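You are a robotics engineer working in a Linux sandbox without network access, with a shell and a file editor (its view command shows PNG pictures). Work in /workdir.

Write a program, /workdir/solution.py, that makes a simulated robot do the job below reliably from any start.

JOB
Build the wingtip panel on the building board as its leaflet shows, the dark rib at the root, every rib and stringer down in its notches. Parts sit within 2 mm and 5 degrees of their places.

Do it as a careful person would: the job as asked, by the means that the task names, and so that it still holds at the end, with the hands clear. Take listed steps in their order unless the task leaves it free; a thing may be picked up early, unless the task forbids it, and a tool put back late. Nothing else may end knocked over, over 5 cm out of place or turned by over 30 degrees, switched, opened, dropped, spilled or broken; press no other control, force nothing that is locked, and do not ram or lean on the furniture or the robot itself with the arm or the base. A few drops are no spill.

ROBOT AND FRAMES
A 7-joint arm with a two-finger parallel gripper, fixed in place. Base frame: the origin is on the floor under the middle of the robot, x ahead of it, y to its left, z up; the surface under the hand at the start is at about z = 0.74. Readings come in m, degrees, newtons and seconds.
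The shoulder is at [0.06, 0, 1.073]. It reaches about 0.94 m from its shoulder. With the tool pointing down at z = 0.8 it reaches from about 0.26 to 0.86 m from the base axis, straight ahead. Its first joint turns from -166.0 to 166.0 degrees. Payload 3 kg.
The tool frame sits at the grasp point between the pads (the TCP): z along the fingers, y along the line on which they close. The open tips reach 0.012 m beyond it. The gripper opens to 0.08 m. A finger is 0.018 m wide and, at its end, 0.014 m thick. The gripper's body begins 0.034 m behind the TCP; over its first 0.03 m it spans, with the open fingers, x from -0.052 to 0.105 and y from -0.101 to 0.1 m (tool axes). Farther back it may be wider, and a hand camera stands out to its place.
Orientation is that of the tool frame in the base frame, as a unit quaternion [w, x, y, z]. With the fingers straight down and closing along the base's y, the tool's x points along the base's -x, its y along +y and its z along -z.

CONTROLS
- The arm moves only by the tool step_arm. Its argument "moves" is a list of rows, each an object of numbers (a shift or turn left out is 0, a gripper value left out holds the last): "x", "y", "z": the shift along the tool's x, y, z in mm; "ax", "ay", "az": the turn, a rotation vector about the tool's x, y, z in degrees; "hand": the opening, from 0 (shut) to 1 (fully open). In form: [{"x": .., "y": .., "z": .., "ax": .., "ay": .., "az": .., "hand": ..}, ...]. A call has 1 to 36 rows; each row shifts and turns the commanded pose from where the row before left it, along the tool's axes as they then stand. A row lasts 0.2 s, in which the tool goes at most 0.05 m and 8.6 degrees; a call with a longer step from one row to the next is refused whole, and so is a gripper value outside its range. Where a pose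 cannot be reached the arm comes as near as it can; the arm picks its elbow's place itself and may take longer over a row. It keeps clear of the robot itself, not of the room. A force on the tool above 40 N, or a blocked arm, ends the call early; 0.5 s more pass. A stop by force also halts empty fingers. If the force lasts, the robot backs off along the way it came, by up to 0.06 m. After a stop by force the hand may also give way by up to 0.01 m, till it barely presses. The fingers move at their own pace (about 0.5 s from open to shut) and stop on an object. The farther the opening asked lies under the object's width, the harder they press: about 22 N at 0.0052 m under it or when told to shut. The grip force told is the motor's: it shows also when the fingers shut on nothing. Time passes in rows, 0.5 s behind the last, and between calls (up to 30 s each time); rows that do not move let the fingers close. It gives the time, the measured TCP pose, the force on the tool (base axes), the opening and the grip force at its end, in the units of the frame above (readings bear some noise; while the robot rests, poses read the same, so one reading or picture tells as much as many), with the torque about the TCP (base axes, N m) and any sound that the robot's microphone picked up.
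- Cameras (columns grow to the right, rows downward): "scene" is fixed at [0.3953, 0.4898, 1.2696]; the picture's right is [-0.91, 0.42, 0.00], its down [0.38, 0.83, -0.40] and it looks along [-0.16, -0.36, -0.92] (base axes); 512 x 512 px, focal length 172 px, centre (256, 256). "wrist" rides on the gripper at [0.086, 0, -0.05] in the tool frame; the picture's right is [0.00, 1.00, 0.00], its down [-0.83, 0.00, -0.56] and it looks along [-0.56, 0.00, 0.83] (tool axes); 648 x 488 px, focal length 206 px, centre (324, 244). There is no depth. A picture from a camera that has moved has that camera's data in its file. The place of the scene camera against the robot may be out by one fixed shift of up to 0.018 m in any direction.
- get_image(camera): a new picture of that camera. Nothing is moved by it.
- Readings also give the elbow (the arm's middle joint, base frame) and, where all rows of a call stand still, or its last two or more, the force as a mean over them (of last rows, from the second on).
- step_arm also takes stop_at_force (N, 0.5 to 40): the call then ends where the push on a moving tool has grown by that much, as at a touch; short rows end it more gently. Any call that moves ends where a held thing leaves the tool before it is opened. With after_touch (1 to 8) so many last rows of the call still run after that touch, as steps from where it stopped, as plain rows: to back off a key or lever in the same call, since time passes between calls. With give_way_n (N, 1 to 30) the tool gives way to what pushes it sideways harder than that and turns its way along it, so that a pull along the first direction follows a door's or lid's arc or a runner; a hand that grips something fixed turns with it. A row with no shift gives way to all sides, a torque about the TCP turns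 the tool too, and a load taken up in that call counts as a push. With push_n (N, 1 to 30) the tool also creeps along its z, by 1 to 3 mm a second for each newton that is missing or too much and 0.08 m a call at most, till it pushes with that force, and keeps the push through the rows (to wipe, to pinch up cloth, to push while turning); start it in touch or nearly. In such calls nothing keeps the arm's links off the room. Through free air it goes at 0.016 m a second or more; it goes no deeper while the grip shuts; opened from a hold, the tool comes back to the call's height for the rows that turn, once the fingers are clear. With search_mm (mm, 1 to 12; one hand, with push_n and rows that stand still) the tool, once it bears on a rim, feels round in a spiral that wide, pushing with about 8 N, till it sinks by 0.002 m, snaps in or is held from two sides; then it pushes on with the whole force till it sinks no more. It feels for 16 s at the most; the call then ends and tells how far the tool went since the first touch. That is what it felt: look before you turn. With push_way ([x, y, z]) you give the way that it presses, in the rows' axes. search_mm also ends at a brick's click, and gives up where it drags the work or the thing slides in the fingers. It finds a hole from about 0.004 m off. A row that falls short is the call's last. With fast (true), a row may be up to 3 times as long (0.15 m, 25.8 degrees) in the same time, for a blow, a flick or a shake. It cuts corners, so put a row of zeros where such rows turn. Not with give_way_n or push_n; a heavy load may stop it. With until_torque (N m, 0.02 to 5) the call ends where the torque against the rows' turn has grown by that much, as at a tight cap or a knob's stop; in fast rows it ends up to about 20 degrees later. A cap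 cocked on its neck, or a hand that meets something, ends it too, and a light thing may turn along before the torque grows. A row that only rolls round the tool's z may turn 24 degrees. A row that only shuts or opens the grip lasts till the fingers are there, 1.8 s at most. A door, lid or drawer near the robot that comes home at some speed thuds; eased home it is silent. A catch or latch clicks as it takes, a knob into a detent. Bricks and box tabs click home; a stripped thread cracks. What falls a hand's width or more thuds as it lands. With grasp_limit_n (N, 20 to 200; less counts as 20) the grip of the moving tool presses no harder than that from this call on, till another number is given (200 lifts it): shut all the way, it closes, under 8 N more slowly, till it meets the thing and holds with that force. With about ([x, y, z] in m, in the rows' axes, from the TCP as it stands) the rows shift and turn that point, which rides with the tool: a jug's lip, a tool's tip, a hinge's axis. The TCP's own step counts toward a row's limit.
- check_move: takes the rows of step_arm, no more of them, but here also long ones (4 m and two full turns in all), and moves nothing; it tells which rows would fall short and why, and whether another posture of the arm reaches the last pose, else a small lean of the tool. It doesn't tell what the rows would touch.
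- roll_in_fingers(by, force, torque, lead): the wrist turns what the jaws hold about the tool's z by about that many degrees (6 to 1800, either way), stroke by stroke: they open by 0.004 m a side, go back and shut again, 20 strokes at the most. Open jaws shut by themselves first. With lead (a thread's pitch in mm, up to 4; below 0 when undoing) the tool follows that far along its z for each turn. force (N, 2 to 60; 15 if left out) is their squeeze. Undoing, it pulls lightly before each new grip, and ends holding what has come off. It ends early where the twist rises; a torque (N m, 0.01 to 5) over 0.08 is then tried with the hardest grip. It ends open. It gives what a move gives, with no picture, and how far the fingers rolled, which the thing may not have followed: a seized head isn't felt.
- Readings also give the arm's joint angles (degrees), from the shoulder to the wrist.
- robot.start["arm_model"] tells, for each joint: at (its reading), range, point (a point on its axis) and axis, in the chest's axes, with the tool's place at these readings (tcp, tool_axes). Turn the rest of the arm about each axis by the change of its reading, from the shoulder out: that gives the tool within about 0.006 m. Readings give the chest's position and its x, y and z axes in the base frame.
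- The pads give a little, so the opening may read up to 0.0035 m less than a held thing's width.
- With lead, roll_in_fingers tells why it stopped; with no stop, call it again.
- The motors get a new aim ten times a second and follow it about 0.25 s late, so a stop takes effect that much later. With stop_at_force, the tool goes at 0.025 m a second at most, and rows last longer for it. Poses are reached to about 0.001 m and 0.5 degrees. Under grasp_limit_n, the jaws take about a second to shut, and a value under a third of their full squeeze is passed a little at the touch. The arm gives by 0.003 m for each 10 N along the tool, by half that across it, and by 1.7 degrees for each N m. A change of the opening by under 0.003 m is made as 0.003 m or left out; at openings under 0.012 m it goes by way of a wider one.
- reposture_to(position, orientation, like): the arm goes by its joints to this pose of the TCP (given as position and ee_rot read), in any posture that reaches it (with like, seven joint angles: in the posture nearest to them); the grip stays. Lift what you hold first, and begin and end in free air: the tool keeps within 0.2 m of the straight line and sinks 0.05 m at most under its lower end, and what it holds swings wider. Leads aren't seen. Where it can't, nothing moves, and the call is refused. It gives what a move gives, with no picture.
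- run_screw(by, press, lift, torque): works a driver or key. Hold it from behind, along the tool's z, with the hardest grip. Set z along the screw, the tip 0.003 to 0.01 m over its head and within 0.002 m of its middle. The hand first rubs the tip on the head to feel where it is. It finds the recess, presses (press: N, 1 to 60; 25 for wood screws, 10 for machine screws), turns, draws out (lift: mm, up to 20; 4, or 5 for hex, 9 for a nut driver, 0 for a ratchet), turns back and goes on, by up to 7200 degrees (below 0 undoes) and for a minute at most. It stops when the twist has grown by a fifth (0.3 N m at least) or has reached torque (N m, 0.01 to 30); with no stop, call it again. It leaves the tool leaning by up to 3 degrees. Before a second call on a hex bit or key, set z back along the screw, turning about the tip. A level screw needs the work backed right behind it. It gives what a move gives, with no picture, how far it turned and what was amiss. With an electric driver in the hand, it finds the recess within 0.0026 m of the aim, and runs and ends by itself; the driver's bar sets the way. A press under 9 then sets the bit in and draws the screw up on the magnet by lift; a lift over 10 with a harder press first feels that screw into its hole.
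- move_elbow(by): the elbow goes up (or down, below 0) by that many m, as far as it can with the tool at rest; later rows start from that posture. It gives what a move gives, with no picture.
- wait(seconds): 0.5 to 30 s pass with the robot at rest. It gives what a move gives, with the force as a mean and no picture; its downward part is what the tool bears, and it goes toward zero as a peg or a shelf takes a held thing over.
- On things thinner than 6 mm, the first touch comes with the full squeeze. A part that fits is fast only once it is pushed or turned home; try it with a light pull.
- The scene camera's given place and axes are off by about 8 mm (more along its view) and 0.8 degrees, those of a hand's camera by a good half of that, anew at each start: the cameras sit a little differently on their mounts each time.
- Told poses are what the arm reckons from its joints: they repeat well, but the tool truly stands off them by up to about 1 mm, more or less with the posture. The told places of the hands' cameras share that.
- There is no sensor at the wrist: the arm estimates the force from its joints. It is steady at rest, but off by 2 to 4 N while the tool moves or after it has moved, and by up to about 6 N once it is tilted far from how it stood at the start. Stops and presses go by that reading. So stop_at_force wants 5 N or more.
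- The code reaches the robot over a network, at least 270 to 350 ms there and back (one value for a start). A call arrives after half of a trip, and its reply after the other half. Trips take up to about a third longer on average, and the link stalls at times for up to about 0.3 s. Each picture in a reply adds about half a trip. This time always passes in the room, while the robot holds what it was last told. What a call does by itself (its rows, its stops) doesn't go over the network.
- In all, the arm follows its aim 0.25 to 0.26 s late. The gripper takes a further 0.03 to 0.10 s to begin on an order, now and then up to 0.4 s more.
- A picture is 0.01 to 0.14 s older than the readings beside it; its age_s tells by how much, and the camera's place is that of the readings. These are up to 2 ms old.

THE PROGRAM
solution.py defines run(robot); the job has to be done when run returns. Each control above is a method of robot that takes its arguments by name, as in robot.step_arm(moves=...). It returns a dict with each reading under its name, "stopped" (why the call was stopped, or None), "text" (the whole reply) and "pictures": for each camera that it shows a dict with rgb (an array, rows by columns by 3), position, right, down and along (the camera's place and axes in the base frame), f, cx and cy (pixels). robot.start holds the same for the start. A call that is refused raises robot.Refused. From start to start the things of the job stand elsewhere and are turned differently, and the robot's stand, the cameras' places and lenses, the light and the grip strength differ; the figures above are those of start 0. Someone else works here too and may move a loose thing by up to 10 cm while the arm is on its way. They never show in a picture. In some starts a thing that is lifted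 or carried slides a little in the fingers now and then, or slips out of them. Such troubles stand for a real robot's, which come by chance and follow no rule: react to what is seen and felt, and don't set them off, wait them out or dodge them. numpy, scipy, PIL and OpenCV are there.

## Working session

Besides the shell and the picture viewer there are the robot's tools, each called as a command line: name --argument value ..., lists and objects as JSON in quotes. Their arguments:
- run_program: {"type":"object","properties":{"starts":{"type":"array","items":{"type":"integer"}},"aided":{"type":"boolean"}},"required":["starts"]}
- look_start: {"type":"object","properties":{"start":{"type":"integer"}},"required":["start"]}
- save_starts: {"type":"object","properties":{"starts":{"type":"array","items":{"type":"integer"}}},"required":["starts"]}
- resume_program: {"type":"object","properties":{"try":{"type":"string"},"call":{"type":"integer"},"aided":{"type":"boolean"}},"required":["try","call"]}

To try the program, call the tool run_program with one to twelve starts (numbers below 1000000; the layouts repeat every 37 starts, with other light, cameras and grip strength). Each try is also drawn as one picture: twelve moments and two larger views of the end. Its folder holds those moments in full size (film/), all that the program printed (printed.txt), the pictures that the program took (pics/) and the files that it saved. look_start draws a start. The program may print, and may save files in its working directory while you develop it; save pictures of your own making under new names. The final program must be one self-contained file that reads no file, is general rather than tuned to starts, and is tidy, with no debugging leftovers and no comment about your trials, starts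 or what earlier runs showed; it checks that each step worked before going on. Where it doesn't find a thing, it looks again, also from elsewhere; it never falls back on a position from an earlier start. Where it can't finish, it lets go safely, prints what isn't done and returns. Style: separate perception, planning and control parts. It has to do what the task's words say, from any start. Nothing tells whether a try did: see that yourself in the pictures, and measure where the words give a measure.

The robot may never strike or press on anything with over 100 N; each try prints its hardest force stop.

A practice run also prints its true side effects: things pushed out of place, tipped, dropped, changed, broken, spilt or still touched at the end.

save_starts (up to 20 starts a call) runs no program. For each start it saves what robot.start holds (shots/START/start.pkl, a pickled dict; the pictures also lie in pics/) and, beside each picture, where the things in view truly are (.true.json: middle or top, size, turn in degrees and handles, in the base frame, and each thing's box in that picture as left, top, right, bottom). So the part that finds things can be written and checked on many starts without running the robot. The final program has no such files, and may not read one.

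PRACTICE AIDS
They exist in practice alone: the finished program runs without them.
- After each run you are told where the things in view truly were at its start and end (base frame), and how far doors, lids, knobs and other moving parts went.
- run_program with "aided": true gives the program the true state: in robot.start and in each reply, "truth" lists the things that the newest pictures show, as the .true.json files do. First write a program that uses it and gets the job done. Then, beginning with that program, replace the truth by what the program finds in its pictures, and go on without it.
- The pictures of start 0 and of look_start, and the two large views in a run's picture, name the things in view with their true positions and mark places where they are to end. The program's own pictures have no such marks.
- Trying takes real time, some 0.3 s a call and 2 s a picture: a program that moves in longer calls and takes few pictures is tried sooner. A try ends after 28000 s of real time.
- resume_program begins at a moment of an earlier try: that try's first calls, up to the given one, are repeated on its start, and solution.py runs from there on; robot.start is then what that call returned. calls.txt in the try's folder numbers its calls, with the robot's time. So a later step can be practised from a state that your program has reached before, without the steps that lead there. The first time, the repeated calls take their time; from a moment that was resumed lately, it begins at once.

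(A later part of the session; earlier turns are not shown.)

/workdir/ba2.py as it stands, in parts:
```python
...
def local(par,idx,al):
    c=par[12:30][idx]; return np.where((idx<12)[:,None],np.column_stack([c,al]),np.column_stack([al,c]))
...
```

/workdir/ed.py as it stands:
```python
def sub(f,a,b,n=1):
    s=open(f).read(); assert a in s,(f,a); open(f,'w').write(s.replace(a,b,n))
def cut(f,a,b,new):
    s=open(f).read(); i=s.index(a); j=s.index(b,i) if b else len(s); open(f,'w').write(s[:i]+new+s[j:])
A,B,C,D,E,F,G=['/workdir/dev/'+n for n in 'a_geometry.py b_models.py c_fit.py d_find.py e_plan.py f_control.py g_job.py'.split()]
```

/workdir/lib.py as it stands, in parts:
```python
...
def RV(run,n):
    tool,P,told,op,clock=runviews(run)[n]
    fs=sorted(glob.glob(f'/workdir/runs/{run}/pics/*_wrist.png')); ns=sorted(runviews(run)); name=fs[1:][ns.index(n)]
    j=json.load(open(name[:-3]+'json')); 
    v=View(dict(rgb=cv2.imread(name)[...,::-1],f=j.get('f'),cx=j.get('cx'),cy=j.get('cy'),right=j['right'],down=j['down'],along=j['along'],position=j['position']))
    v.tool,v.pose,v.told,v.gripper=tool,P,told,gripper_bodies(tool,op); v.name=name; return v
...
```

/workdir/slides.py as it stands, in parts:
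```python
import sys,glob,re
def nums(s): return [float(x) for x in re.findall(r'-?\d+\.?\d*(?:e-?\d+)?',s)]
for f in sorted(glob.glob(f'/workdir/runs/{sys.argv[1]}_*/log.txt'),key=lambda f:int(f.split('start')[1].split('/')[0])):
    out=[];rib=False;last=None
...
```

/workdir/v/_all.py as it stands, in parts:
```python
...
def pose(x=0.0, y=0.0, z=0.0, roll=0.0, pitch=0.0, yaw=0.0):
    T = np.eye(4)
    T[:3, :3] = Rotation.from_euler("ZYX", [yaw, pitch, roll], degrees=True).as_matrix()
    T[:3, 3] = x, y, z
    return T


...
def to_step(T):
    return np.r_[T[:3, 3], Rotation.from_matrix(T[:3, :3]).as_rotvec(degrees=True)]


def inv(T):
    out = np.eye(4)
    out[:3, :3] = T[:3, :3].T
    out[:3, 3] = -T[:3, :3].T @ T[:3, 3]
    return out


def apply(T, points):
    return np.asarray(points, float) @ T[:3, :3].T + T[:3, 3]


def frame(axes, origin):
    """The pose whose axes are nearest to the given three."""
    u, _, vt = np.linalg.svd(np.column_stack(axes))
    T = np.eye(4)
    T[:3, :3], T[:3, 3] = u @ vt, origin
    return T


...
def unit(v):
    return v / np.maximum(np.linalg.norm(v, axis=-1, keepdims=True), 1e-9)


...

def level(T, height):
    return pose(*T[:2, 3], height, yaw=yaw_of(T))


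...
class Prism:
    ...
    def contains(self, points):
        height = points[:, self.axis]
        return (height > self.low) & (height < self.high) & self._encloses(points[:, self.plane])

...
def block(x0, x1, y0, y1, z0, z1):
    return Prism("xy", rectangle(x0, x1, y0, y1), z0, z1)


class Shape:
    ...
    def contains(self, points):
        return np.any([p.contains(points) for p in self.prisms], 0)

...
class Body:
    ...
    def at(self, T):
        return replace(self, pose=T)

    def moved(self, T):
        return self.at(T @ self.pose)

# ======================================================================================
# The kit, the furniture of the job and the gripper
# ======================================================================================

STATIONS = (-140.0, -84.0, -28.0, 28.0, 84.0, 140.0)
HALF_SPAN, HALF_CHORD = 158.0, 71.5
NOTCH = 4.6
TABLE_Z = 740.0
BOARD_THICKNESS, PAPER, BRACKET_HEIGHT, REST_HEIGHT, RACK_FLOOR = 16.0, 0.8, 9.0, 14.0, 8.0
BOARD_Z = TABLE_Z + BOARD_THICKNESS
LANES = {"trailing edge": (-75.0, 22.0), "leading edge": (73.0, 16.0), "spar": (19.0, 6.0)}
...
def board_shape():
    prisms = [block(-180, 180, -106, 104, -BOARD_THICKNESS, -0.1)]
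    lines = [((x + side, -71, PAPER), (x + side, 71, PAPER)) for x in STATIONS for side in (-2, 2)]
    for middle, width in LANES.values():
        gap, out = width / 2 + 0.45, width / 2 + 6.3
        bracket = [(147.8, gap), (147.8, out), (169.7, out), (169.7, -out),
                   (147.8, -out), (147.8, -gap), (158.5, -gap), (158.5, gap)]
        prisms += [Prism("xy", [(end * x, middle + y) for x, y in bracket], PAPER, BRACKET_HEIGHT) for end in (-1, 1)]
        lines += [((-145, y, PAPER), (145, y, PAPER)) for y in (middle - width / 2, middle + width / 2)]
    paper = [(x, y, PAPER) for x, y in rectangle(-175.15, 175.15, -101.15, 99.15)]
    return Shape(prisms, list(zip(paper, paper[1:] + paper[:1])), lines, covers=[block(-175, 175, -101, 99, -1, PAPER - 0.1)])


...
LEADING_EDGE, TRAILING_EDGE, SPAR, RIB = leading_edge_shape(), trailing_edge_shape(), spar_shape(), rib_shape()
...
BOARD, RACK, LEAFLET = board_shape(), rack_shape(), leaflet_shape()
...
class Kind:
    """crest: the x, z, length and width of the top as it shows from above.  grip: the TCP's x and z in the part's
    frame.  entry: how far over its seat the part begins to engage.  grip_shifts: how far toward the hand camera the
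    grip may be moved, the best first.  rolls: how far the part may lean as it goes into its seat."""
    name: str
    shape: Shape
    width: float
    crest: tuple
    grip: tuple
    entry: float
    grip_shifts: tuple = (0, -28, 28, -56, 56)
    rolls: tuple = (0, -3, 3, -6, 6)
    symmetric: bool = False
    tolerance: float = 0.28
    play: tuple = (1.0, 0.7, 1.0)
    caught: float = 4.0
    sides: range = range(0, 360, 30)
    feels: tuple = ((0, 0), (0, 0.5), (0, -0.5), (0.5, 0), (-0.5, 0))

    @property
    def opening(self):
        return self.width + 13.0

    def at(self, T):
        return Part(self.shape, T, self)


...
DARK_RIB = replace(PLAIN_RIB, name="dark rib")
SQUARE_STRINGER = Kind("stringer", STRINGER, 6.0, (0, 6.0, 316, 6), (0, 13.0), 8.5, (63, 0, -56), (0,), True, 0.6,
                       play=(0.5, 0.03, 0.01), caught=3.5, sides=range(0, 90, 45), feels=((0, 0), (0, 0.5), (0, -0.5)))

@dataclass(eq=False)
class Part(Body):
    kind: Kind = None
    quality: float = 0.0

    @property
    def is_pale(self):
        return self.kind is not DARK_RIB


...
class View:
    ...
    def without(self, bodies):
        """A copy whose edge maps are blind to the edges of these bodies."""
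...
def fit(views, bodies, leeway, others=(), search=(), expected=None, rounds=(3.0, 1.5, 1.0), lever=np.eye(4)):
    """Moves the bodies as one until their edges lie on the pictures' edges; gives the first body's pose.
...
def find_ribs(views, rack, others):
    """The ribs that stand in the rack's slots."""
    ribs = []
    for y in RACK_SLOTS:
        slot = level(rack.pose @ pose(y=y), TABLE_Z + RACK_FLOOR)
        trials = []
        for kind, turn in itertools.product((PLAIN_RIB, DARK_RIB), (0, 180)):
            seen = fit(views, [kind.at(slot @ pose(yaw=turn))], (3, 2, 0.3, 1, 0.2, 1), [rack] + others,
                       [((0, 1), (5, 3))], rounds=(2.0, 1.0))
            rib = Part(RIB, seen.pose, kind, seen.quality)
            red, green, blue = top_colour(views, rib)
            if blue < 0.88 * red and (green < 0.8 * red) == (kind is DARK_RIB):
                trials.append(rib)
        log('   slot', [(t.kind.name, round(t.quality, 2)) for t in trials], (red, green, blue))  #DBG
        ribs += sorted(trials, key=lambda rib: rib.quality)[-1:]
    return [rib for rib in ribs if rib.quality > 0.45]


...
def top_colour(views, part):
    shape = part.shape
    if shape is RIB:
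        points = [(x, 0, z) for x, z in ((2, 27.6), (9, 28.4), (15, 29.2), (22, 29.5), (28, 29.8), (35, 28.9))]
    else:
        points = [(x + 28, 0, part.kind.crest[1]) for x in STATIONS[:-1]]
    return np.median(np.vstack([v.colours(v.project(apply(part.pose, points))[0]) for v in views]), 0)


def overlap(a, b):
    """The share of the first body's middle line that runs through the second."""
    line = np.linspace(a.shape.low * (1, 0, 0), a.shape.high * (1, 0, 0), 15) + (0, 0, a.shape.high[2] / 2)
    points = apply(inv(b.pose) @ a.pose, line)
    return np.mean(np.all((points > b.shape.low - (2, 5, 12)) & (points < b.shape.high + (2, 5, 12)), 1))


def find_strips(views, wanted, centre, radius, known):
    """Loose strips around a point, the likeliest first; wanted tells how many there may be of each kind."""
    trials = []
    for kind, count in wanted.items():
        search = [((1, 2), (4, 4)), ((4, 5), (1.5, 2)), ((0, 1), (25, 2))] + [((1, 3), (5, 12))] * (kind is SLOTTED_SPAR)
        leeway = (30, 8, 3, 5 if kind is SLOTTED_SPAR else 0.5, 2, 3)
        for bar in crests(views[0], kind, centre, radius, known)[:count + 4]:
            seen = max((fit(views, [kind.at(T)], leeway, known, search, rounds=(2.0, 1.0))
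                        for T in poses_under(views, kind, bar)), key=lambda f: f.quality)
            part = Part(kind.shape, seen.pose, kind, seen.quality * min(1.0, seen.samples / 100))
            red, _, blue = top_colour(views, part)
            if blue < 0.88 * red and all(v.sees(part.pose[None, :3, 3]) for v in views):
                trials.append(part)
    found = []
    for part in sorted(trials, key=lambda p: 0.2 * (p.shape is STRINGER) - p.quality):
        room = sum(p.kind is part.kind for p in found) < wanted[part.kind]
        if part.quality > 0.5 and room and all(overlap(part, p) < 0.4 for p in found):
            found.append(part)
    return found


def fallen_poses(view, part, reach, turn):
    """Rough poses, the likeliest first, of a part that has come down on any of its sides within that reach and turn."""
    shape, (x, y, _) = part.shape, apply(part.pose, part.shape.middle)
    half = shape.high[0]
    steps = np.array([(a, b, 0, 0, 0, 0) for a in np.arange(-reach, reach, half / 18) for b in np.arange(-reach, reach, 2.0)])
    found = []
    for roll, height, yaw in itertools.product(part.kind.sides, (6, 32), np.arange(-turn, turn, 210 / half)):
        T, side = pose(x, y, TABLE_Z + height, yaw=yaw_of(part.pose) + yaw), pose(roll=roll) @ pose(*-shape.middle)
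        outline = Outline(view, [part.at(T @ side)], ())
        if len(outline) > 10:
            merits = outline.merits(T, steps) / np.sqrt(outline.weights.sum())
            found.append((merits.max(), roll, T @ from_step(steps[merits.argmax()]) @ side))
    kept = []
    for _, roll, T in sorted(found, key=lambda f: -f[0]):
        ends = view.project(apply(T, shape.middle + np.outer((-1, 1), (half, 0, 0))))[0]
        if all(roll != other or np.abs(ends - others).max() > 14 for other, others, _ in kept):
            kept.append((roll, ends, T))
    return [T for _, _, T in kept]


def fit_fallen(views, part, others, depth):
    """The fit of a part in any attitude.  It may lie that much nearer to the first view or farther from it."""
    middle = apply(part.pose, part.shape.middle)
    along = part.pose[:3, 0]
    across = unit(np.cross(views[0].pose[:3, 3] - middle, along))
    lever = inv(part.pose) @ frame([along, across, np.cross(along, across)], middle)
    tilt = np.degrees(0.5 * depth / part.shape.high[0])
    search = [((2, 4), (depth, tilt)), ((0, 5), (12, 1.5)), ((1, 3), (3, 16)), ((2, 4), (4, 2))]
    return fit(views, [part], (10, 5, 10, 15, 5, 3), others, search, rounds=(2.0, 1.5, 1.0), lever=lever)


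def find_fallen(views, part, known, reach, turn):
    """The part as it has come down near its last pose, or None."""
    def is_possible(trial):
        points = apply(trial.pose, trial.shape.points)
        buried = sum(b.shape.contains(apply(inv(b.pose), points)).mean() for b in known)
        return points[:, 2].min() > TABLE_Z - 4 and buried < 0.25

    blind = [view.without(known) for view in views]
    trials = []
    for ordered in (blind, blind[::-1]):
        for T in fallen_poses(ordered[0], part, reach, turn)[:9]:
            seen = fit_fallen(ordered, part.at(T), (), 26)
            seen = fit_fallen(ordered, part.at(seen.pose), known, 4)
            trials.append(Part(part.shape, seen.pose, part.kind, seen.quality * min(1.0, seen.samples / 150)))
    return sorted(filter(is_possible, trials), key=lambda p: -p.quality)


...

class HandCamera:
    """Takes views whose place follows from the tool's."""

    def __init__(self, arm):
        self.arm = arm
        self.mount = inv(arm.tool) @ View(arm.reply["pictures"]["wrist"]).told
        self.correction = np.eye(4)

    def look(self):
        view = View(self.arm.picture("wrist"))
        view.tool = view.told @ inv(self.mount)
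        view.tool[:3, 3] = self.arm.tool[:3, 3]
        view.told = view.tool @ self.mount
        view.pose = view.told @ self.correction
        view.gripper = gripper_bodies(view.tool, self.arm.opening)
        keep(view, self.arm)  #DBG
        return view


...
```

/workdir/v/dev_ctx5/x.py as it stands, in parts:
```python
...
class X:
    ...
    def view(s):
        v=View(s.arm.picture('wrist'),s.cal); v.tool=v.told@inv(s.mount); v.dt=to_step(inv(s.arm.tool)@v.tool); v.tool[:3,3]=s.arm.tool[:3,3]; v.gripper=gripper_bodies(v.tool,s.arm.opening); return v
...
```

View /workdir/v/a.png

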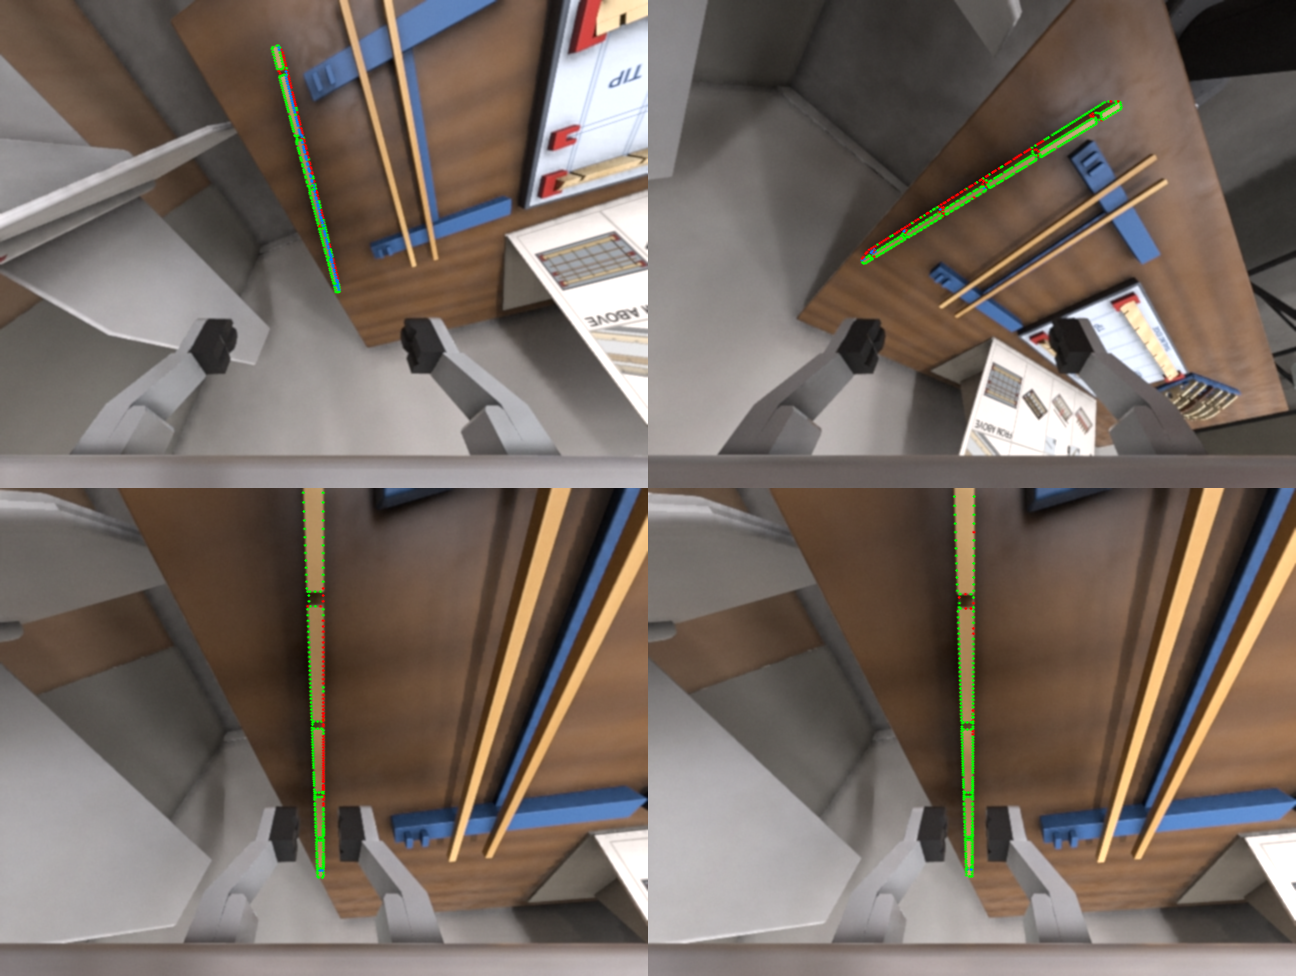

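```bash
cd /workdir; cat > /tmp/e.py <<'EOF'
from ed import *
# ---------------- geometry
sub(A,'''def level(T, height):''','''def lean_of(T):
    """How far a part is rolled from upright about its length."""
    return float(np.degrees(np.arctan2(T[2, 1], T[2, 2])))


def unrolled(T):
    return T @ pose(roll=-lean_of(T))


def level(T, height):''')
sub(A,'''    def moved(self, T):
        return self.at(T @ self.pose)''','''    def moved(self, T):
        return self.at(T @ self.pose)

    @property
    def middle(self):
        return apply(self.pose, self.shape.middle)

    def rolled(self, angle):
        """The body rolled about the lengthwise line through its middle."""
        return self.at(self.pose @ pose(*self.shape.middle) @ pose(roll=angle) @ pose(*-self.shape.middle))''')
# ---------------- models
sub(B,'''BOARD_Z = TABLE_Z''','''NEAR_EDGE = -106.0
BOARD_Z = TABLE_Z''')
sub(B,'block(-180, 180, -106, 104, -BOARD_THICKNESS, -0.1)','block(-180, 180, NEAR_EDGE, 104, -BOARD_THICKNESS, -0.1)')
sub(B,'''    sides: range = range(0, 360, 30)
''','''    period: int = 360
''')
sub(B,'sides=range(0, 90, 45)','period=90')
sub(B,'play: tuple = (1.0, 0.7, 1.0)','play: tuple = (0.3, 0.7, 1.0)')
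sub(B,'play=(0.5, 0.03, 0.01)','play=(0.3, 0.03, 0.01)')
sub(B,'''class Part(Body):
    kind: Kind = None
    quality: float = 0.0
''','''class Part(Body):
    """quality tells how well it was seen.  A stray is one that has fallen or was let go out of place."""
    kind: Kind = None
    quality: float = 0.0
    is_stray: bool = False
''')
# ---------------- finding
sub(D,'''        points = [(x, 0, z) for x, z in ((2, 27.6), (9, 28.4), (15, 29.2), (22, 29.5), (28, 29.8), (35, 28.9))]''',
 '''        points = [(x, 0, z) for x, z in ((2, 26), (9, 26.8), (15, 27.6), (22, 28), (28, 28.2), (35, 27.3))]''')
sub(D,'''def overlap(a, b):''','''def has_its_colour(views, part):
    red, green, blue = top_colour(views, part)
    return blue < 0.88 * red and (part.shape is not RIB or (green < 0.8 * red) == (part.kind is DARK_RIB))


def overlap(a, b):''')
sub(D,'''            red, green, blue = top_colour(views, rib)
            if blue < 0.88 * red and (green < 0.8 * red) == (kind is DARK_RIB):
                trials.append(rib)
        log('   slot', [(t.kind.name, round(t.quality, 2)) for t in trials], (red, green, blue))  #DBG''','''            if has_its_colour(views, rib):
                trials.append(rib)
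        log('   slot', [(t.kind.name, round(t.quality, 2)) for t in trials], top_colour(views, rib))  #DBG''')
sub(D,'''            red, _, blue = top_colour(views, part)
            if blue < 0.88 * red and all(''','''            if has_its_colour(views, part) and all(''')
sub(D,'shape, (x, y, _) = part.shape, apply(part.pose, part.shape.middle)','shape, (x, y, _) = part.shape, part.middle')
sub(D,'itertools.product(part.kind.sides, (6, 32),','itertools.product(range(0, part.kind.period, 30), (6, 32),')
sub(D,'''    middle = apply(part.pose, part.shape.middle)
    along = part.pose[:3, 0]
''','''    middle, along = part.middle, part.pose[:3, 0]
''')
cut(D,'def find_fallen(','class HandCamera','''def find_fallen(views, part, known, reach, turn, hints=()):
    """The part as it has come down within that reach and turn of its last pose, or at one of the poses hinted at."""
    def tried(ordered, T):
        seen = fit_fallen(ordered, part.at(T), (), 26)
        return scored(fit_fallen(ordered, part.at(seen.pose), known, 4))

    def scored(seen):
        trial = part.at(seen.pose)
        points = apply(trial.pose, trial.shape.points)
        buried = sum(b.shape.contains(apply(inv(b.pose), points)).mean() for b in known)
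        is_possible = points[:, 2].min() > TABLE_Z - 4 and buried < 0.25 and has_its_colour(views, trial)
        return replace(trial, quality=seen.quality * min(1.0, seen.samples / 150) * is_possible)

    blind = [view.without(known) for view in views]
    trials = [tried(ordered, T) for ordered in (blind, blind[::-1]) for T in fallen_poses(ordered[0], part, reach, turn)[:9]]
    trials += [scored(fit_fallen(blind, part.at(T), known, 6)) for T in (part.pose, *hints)]
    best = max(trials, key=lambda p: p.quality)
    trials += [tried(blind, best.rolled(angle).pose) for angle in (180, -lean_of(best.pose), -2 * lean_of(best.pose))]
    best = max(trials, key=lambda p: p.quality)
    return best.rolled(-part.kind.period * round(lean_of(best.pose) / part.kind.period))


def fit_below(view, part, others):
    """The fit of a part from just over it, before it is taken."""
    lever = inv(part.pose) @ unrolled(part.pose)
    fits = [fit([view], [part], (3, 2, 0.5, 0.5, 0.2, 1), others, search, lever=lever)
            for search in ([((1, 5), (3, 1))], [((1, 5), (5, 2)), ((0, 1), (6, 1))])]
    return max(fits, key=lambda f: f.quality)


def between_pads(local):
    """The pose in the tool's frame that a part takes when the pads shut on its sides."""
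    across = np.array([0.0, np.sign(local[1, 1]), 0.0])
    along = unit(local[:3, 0] * (1, 0, 1))
    return frame([along, across, np.cross(along, across)], local[:3, 3] * (1, 0, 1))


def fit_held(view, part, others, play):
    """The fit of a part between the fingers.  Seen end on, it tells little of how it sits along the pads, so its x, z and
    pitch keep within the play, unless a wide search shows clearly that it has slid down or tipped about the pads."""
    def fitted(T, x, z, pitch, search=()):
        expected = view.tool @ between_pads(inv(view.tool) @ T)
        return fit([view], [part.at(T)], (x, 0.6, z, 0.5, pitch, 0.7), others, search, expected, (1.5, 1.0), pads)

    def is_clear(seen):
        return seen.support > 0.85 and seen.lengthwise > 0.7

    pads = pose(*apply(inv(part.pose) @ view.tool, (0, 0, 4)))
    kept = fitted(part.pose, *play)
    if is_clear(kept):
        return kept
    trials = [fitted(fitted(part.pose, 0.3, 3, 3, search).pose, 0.3, 3, 3) for search in ([((2, 4), (8, 7))], ())]
    if part.shape is not RIB:
        drawn = [fitted(fitted(seen.pose, 2, *play[1:], [((0,), (4,))]).pose, 2, *play[1:]) for seen in (kept, trials[0])]
        trials += filter(is_clear, drawn)
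    slid = max(trials, key=lambda f: f.quality - 0.02 * abs(to_step(inv(kept.pose) @ f.pose)[2]) ** 0.5)
    log('  slid?', kept.support, kept.lengthwise, slid.support, slid.lengthwise, to_step(inv(part.pose) @ slid.pose)[::2])  #DBG
    return slid if slid.quality > kept.quality + 0.12 else kept


''')
EOF
PYTHONPATH=. python3 /tmp/e.py; cat > t3.py <<'EOF'
from lib import *
import re
# colour check of the rack ribs with the new sample points
for run in sorted(glob.glob('/workdir/runs/029_*')):
    L=[l for l in open(run+'/log.txt') if re.match(r'\[\d+\] rack \[',l)]
    if not L: continue
    n=int(L[0][1:L[0].index(']')]); x=[float(a) for a in re.findall(r'-?\d+\.?\d*',L[0])[1:5]]
    r=run.split('/')[-1]; views=[RV(r,n-3),RV(r,n-1)]
    def log(*a): pass
    found=find_ribs(views,Body(RACK,pose(*x[:3],yaw=x[3])),[])
    print(r,[(p.kind.name[0],round(float(p.quality),2),round(float(c[1]/c[0]),2),round(float(c[2]/c[0]),2)) for p in found for c in [top_colour(views,p)]])
EOF
python3 t3.py
```

```text
   slot [('rib', np.float64(0.83)), ('rib', np.float64(0.42))] [120.8  105.25  87.74]
   slot [('rib', np.float64(0.83)), ('rib', np.float64(0.48))] [192.44 168.71 133.1 ]
   slot [('dark rib', np.float64(0.78)), ('dark rib', np.float64(0.35))] [81.16 55.72 42.08]
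   slot [('rib', np.float64(0.8)), ('rib', np.float64(0.36))] [168.88 150.16 121.83]
   slot [('rib', np.float64(0.84)), ('rib', np.float64(0.39))] [71.59 70.73 72.71]
   slot [('rib', np.float64(0.86)), ('dark rib', np.float64(0.45))] [111.51  88.41  80.61]
029_start20 [('r', 0.83, 0.89, 0.69), ('r', 0.83, 0.88, 0.66), ('d', 0.78, 0.67, 0.47), ('r', 0.8, 0.87, 0.65), ('r', 0.84, 0.89, 0.69), ('r', 0.86, 0.89, 0.7)]
   slot [('rib', np.float64(0.81)), ('rib', np.float64(0.34))] [163.55 143.19 115.87]
   slot [('rib', np.float64(0.81)), ('rib', np.float64(0.34))] [196.51 172.41 141.98]
   slot [('dark rib', np.float64(0.78)), ('dark rib', np.float64(0.39))] [91.62 65.57 51.84]
   slot [('rib', np.float64(0.85)), ('rib', np.float64(0.37))] [177.17 158.2  130.23]
   slot [('rib', np.float64(0.82)), ('rib', np.float64(0.36))] [133.84 116.43  92.82]
   slot [('rib', np.float64(0.82)), ('rib', np.float64(0.27)), ('dark rib', np.float64(0.3))] [68.91 48.8  36.54]
029_start21 [('r', 0.81, 0.88, 0.7), ('r', 0.81, 0.87, 0.69), ('d', 0.78, 0.66, 0.49), ('r', 0.85, 0.87, 0.67), ('r', 0.82, 0.89, 0.71), ('r', 0.82, 0.89, 0.71)]
   slot [('rib', np.float64(0.82)), ('rib', np.float64(0.38))] [181.6  162.61 126.74]
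   slot [('rib', np.float64(0.82)), ('rib', np.float64(0.47))] [218.63 196.48 156.87]
   slot [('dark rib', np.float64(0.77)), ('dark rib', np.float64(0.34))] [92.94 65.97 50.91]
   slot [('rib', np.float64(0.81)), ('rib', np.float64(0.43))] [190.6  173.44 140.45]
   slot [('rib', np.float64(0.77)), ('rib', np.float64(0.38))] [152.92 138.83 109.55]
   slot [('rib', np.float64(0.84)), ('rib', np.float64(0.39)), ('dark rib', np.float64(0.33))] [102.43  81.27  79.24]
029_start22 [('r', 0.82, 0.9, 0.71), ('r', 0.82, 0.89, 0.69), ('d', 0.77, 0.69, 0.52), ('r', 0.81, 0.9, 0.69), ('r', 0.77, 0.9, 0.71), ('r', 0.84, 0.91, 0.71)]
   slot [('rib', np.float64(0.72)), ('rib', np.float64(0.3))] [152.71 149.31 133.01]
   slot [('rib', np.float64(0.74)), ('rib', np.float64(0.35))] [148.35 139.54 116.2 ]
   slot [('dark rib', np.float64(0.73))] [94.12 76.78 75.41]
   slot [('rib', np.float64(0.69)), ('rib', np.float64(0.4))] [200.04 188.45 156.69]
   slot [('rib', np.float64(0.74)), ('rib', np.float64(0.34))] [194.69 183.23 150.12]
   slot [('rib', np.float64(0.72)), ('rib', np.float64(0.29))] [ 93.39  87.77 101.77]
029_start24 [('r', 0.72, 0.94, 0.74), ('r', 0.74, 0.94, 0.74), ('d', 0.73, 0.73, 0.57), ('r', 0.69, 0.92, 0.73), ('r', 0.74, 0.93, 0.75), ('r', 0.72, 0.94, 0.76)]
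   slot [('rib', np.float64(0.81))] [114.22  95.09  91.8 ]
   slot [('rib', np.float64(0.76))] [144.64 135.91 127.05]
   slot [('dark rib', np.float64(0.75)), ('dark rib', np.float64(0.39))] [90.83 70.98 70.04]
   slot [('rib', np.float64(0.75)), ('rib', np.float64(0.37))] [182.08 167.55 145.55]
   slot [('rib', np.float64(0.77)), ('rib', np.float64(0.44))] [187.15 168.1  138.  ]
   slot [('rib', np.float64(0.78)), ('rib', np.float64(0.28))] [122.41 114.44 111.81]
029_start25 [('r', 0.81, 0.9, 0.75), ('r', 0.76, 0.89, 0.72), ('d', 0.75, 0.71, 0.56), ('r', 0.75, 0.89, 0.71), ('r', 0.77, 0.9, 0.74), ('r', 0.78, 0.9, 0.74)]
   slot [('rib', np.float64(0.8)), ('rib', np.float64(0.36))] [152.88 144.37 128.15]
   slot [('rib', np.float64(0.77)), ('rib', np.float64(0.35))] [199.9  187.72 156.92]
   slot [('dark rib', np.float64(0.79)), ('dark rib', np.float64(0.42))] [109.32  85.77  72.65]
   slot [('rib', np.float64(0.78)), ('rib', np.float64(0.4))] [180.78 166.92 142.7 ]
   slot [('rib', np.float64(0.8)), ('rib', np.float64(0.34))] [98.67 95.61 88.92]
   slot [('rib', np.float64(0.82))] [108.01  92.21  85.65]
029_start26 [('r', 0.8, 0.92, 0.75), ('r', 0.77, 0.91, 0.73), ('d', 0.79, 0.74, 0.57), ('r', 0.78, 0.92, 0.73), ('r', 0.8, 0.93, 0.76), ('r', 0.82, 0.93, 0.75)]
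   slot [('rib', np.float64(0.87)), ('rib', np.float64(0.36))] [177.09 152.38 114.41]
   slot [('rib', np.float64(0.82)), ('rib', np.float64(0.45))] [226.6  199.07 161.55]
   slot [('dark rib', np.float64(0.83)), ('dark rib', np.float64(0.28))] [103.76  73.1   57.79]
   slot [('rib', np.float64(0.85)), ('rib', np.float64(0.46))] [199.96 177.68 142.56]
   slot [('rib', np.float64(0.84)), ('rib', np.float64(0.36))] [175.89 155.46 123.91]
   slot [('rib', np.float64(0.86)), ('dark rib', np.float64(0.37))] [114.94  87.2   71.51]
029_start27 [('r', 0.87, 0.88, 0.67), ('r', 0.82, 0.87, 0.66), ('d', 0.83, 0.67, 0.47), ('r', 0.85, 0.88, 0.67), ('r', 0.84, 0.89, 0.71), ('r', 0.86, 0.89, 0.71)]
   slot [('rib', np.float64(0.74))] [122.   108.51 101.53]
   slot [('rib', np.float64(0.68))] [168.19 155.   132.91]
   slot [('dark rib', np.float64(0.66)), ('dark rib', np.float64(0.31))] [88.28 69.23 71.48]
   slot [('rib', np.float64(0.72)), ('rib', np.float64(0.39))] [179.15 164.02 136.87]
   slot [('rib', np.float64(0.73)), ('rib', np.float64(0.34))] [176.28 158.62 133.81]
   slot [('rib', np.float64(0.72)), ('rib', np.float64(0.25))] [141.85 131.78 120.03]
029_start28 [('r', 0.74, 0.9, 0.75), ('r', 0.68, 0.91, 0.75), ('d', 0.66, 0.7, 0.55), ('r', 0.72, 0.9, 0.73), ('r', 0.73, 0.91, 0.75), ('r', 0.72, 0.9, 0.75)]
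   slot [('rib', np.float64(0.79)), ('rib', np.float64(0.3))] [114.08  97.09  99.21]
   slot [('rib', np.float64(0.79)), ('rib', np.float64(0.42))] [188.59 173.47 139.95]
   slot [('dark rib', np.float64(0.77)), ('dark rib', np.float64(0.39))] [91.73 65.98 53.41]
   slot [('rib', np.float64(0.81)), ('rib', np.float64(0.36))] [185.48 169.02 137.51]
   slot [('rib', np.float64(0.78)), ('rib', np.float64(0.45))] [153.78 139.93 112.19]
   slot [('rib', np.float64(0.81)), ('rib', np.float64(0.26))] [128.16 120.42 102.46]
029_start29 [('r', 0.79, 0.9, 0.71), ('r', 0.79, 0.9, 0.7), ('d', 0.77, 0.68, 0.49), ('r', 0.81, 0.9, 0.69), ('r', 0.78, 0.92, 0.73), ('r', 0.81, 0.91, 0.73)]
   slot [('rib', np.float64(0.86))] [191.28 170.01 135.83]
   slot [('rib', np.float64(0.83))] [180.83 162.14 129.58]
   slot [('rib', np.float64(0.38)), ('rib', np.float64(0.79))] [173.47 154.62 120.47]
   slot [('dark rib', np.float64(0.52)), ('dark rib', np.float64(0.75))] [88.99 60.2  45.62]
   slot [('rib', np.float64(0.49)), ('rib', np.float64(0.82))] [178.07 156.78 120.93]
   slot [('rib', np.float64(0.44)), ('rib', np.float64(0.85))] [199.23 176.15 140.43]
029_start30 [('r', 0.86, 0.89, 0.71), ('r', 0.83, 0.9, 0.72), ('r', 0.79, 0.89, 0.69), ('d', 0.75, 0.68, 0.51), ('r', 0.82, 0.88, 0.68), ('r', 0.85, 0.88, 0.7)]
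   slot [('rib', np.float64(0.8)), ('rib', np.float64(0.37))] [143.66 134.1  120.61]
   slot [('rib', np.float64(0.77)), ('rib', np.float64(0.4))] [205.24 185.67 154.7 ]
   slot [('dark rib', np.float64(0.66)), ('dark rib', np.float64(0.39))] [103.27  81.29  70.85]
   slot [('rib', np.float64(0.79)), ('rib', np.float64(0.43))] [187.25 169.81 138.7 ]
   slot [('rib', np.float64(0.78)), ('rib', np.float64(0.35))] [72.33 71.93 74.78]
   slot [('rib', np.float64(0.79)), ('dark rib', np.float64(0.35))] [79.58 58.82 65.35]
029_start31 [('r', 0.8, 0.9, 0.72), ('r', 0.77, 0.9, 0.7), ('d', 0.66, 0.7, 0.53), ('r', 0.79, 0.89, 0.7), ('r', 0.78, 0.91, 0.72), ('r', 0.79, 0.91, 0.72)]
```

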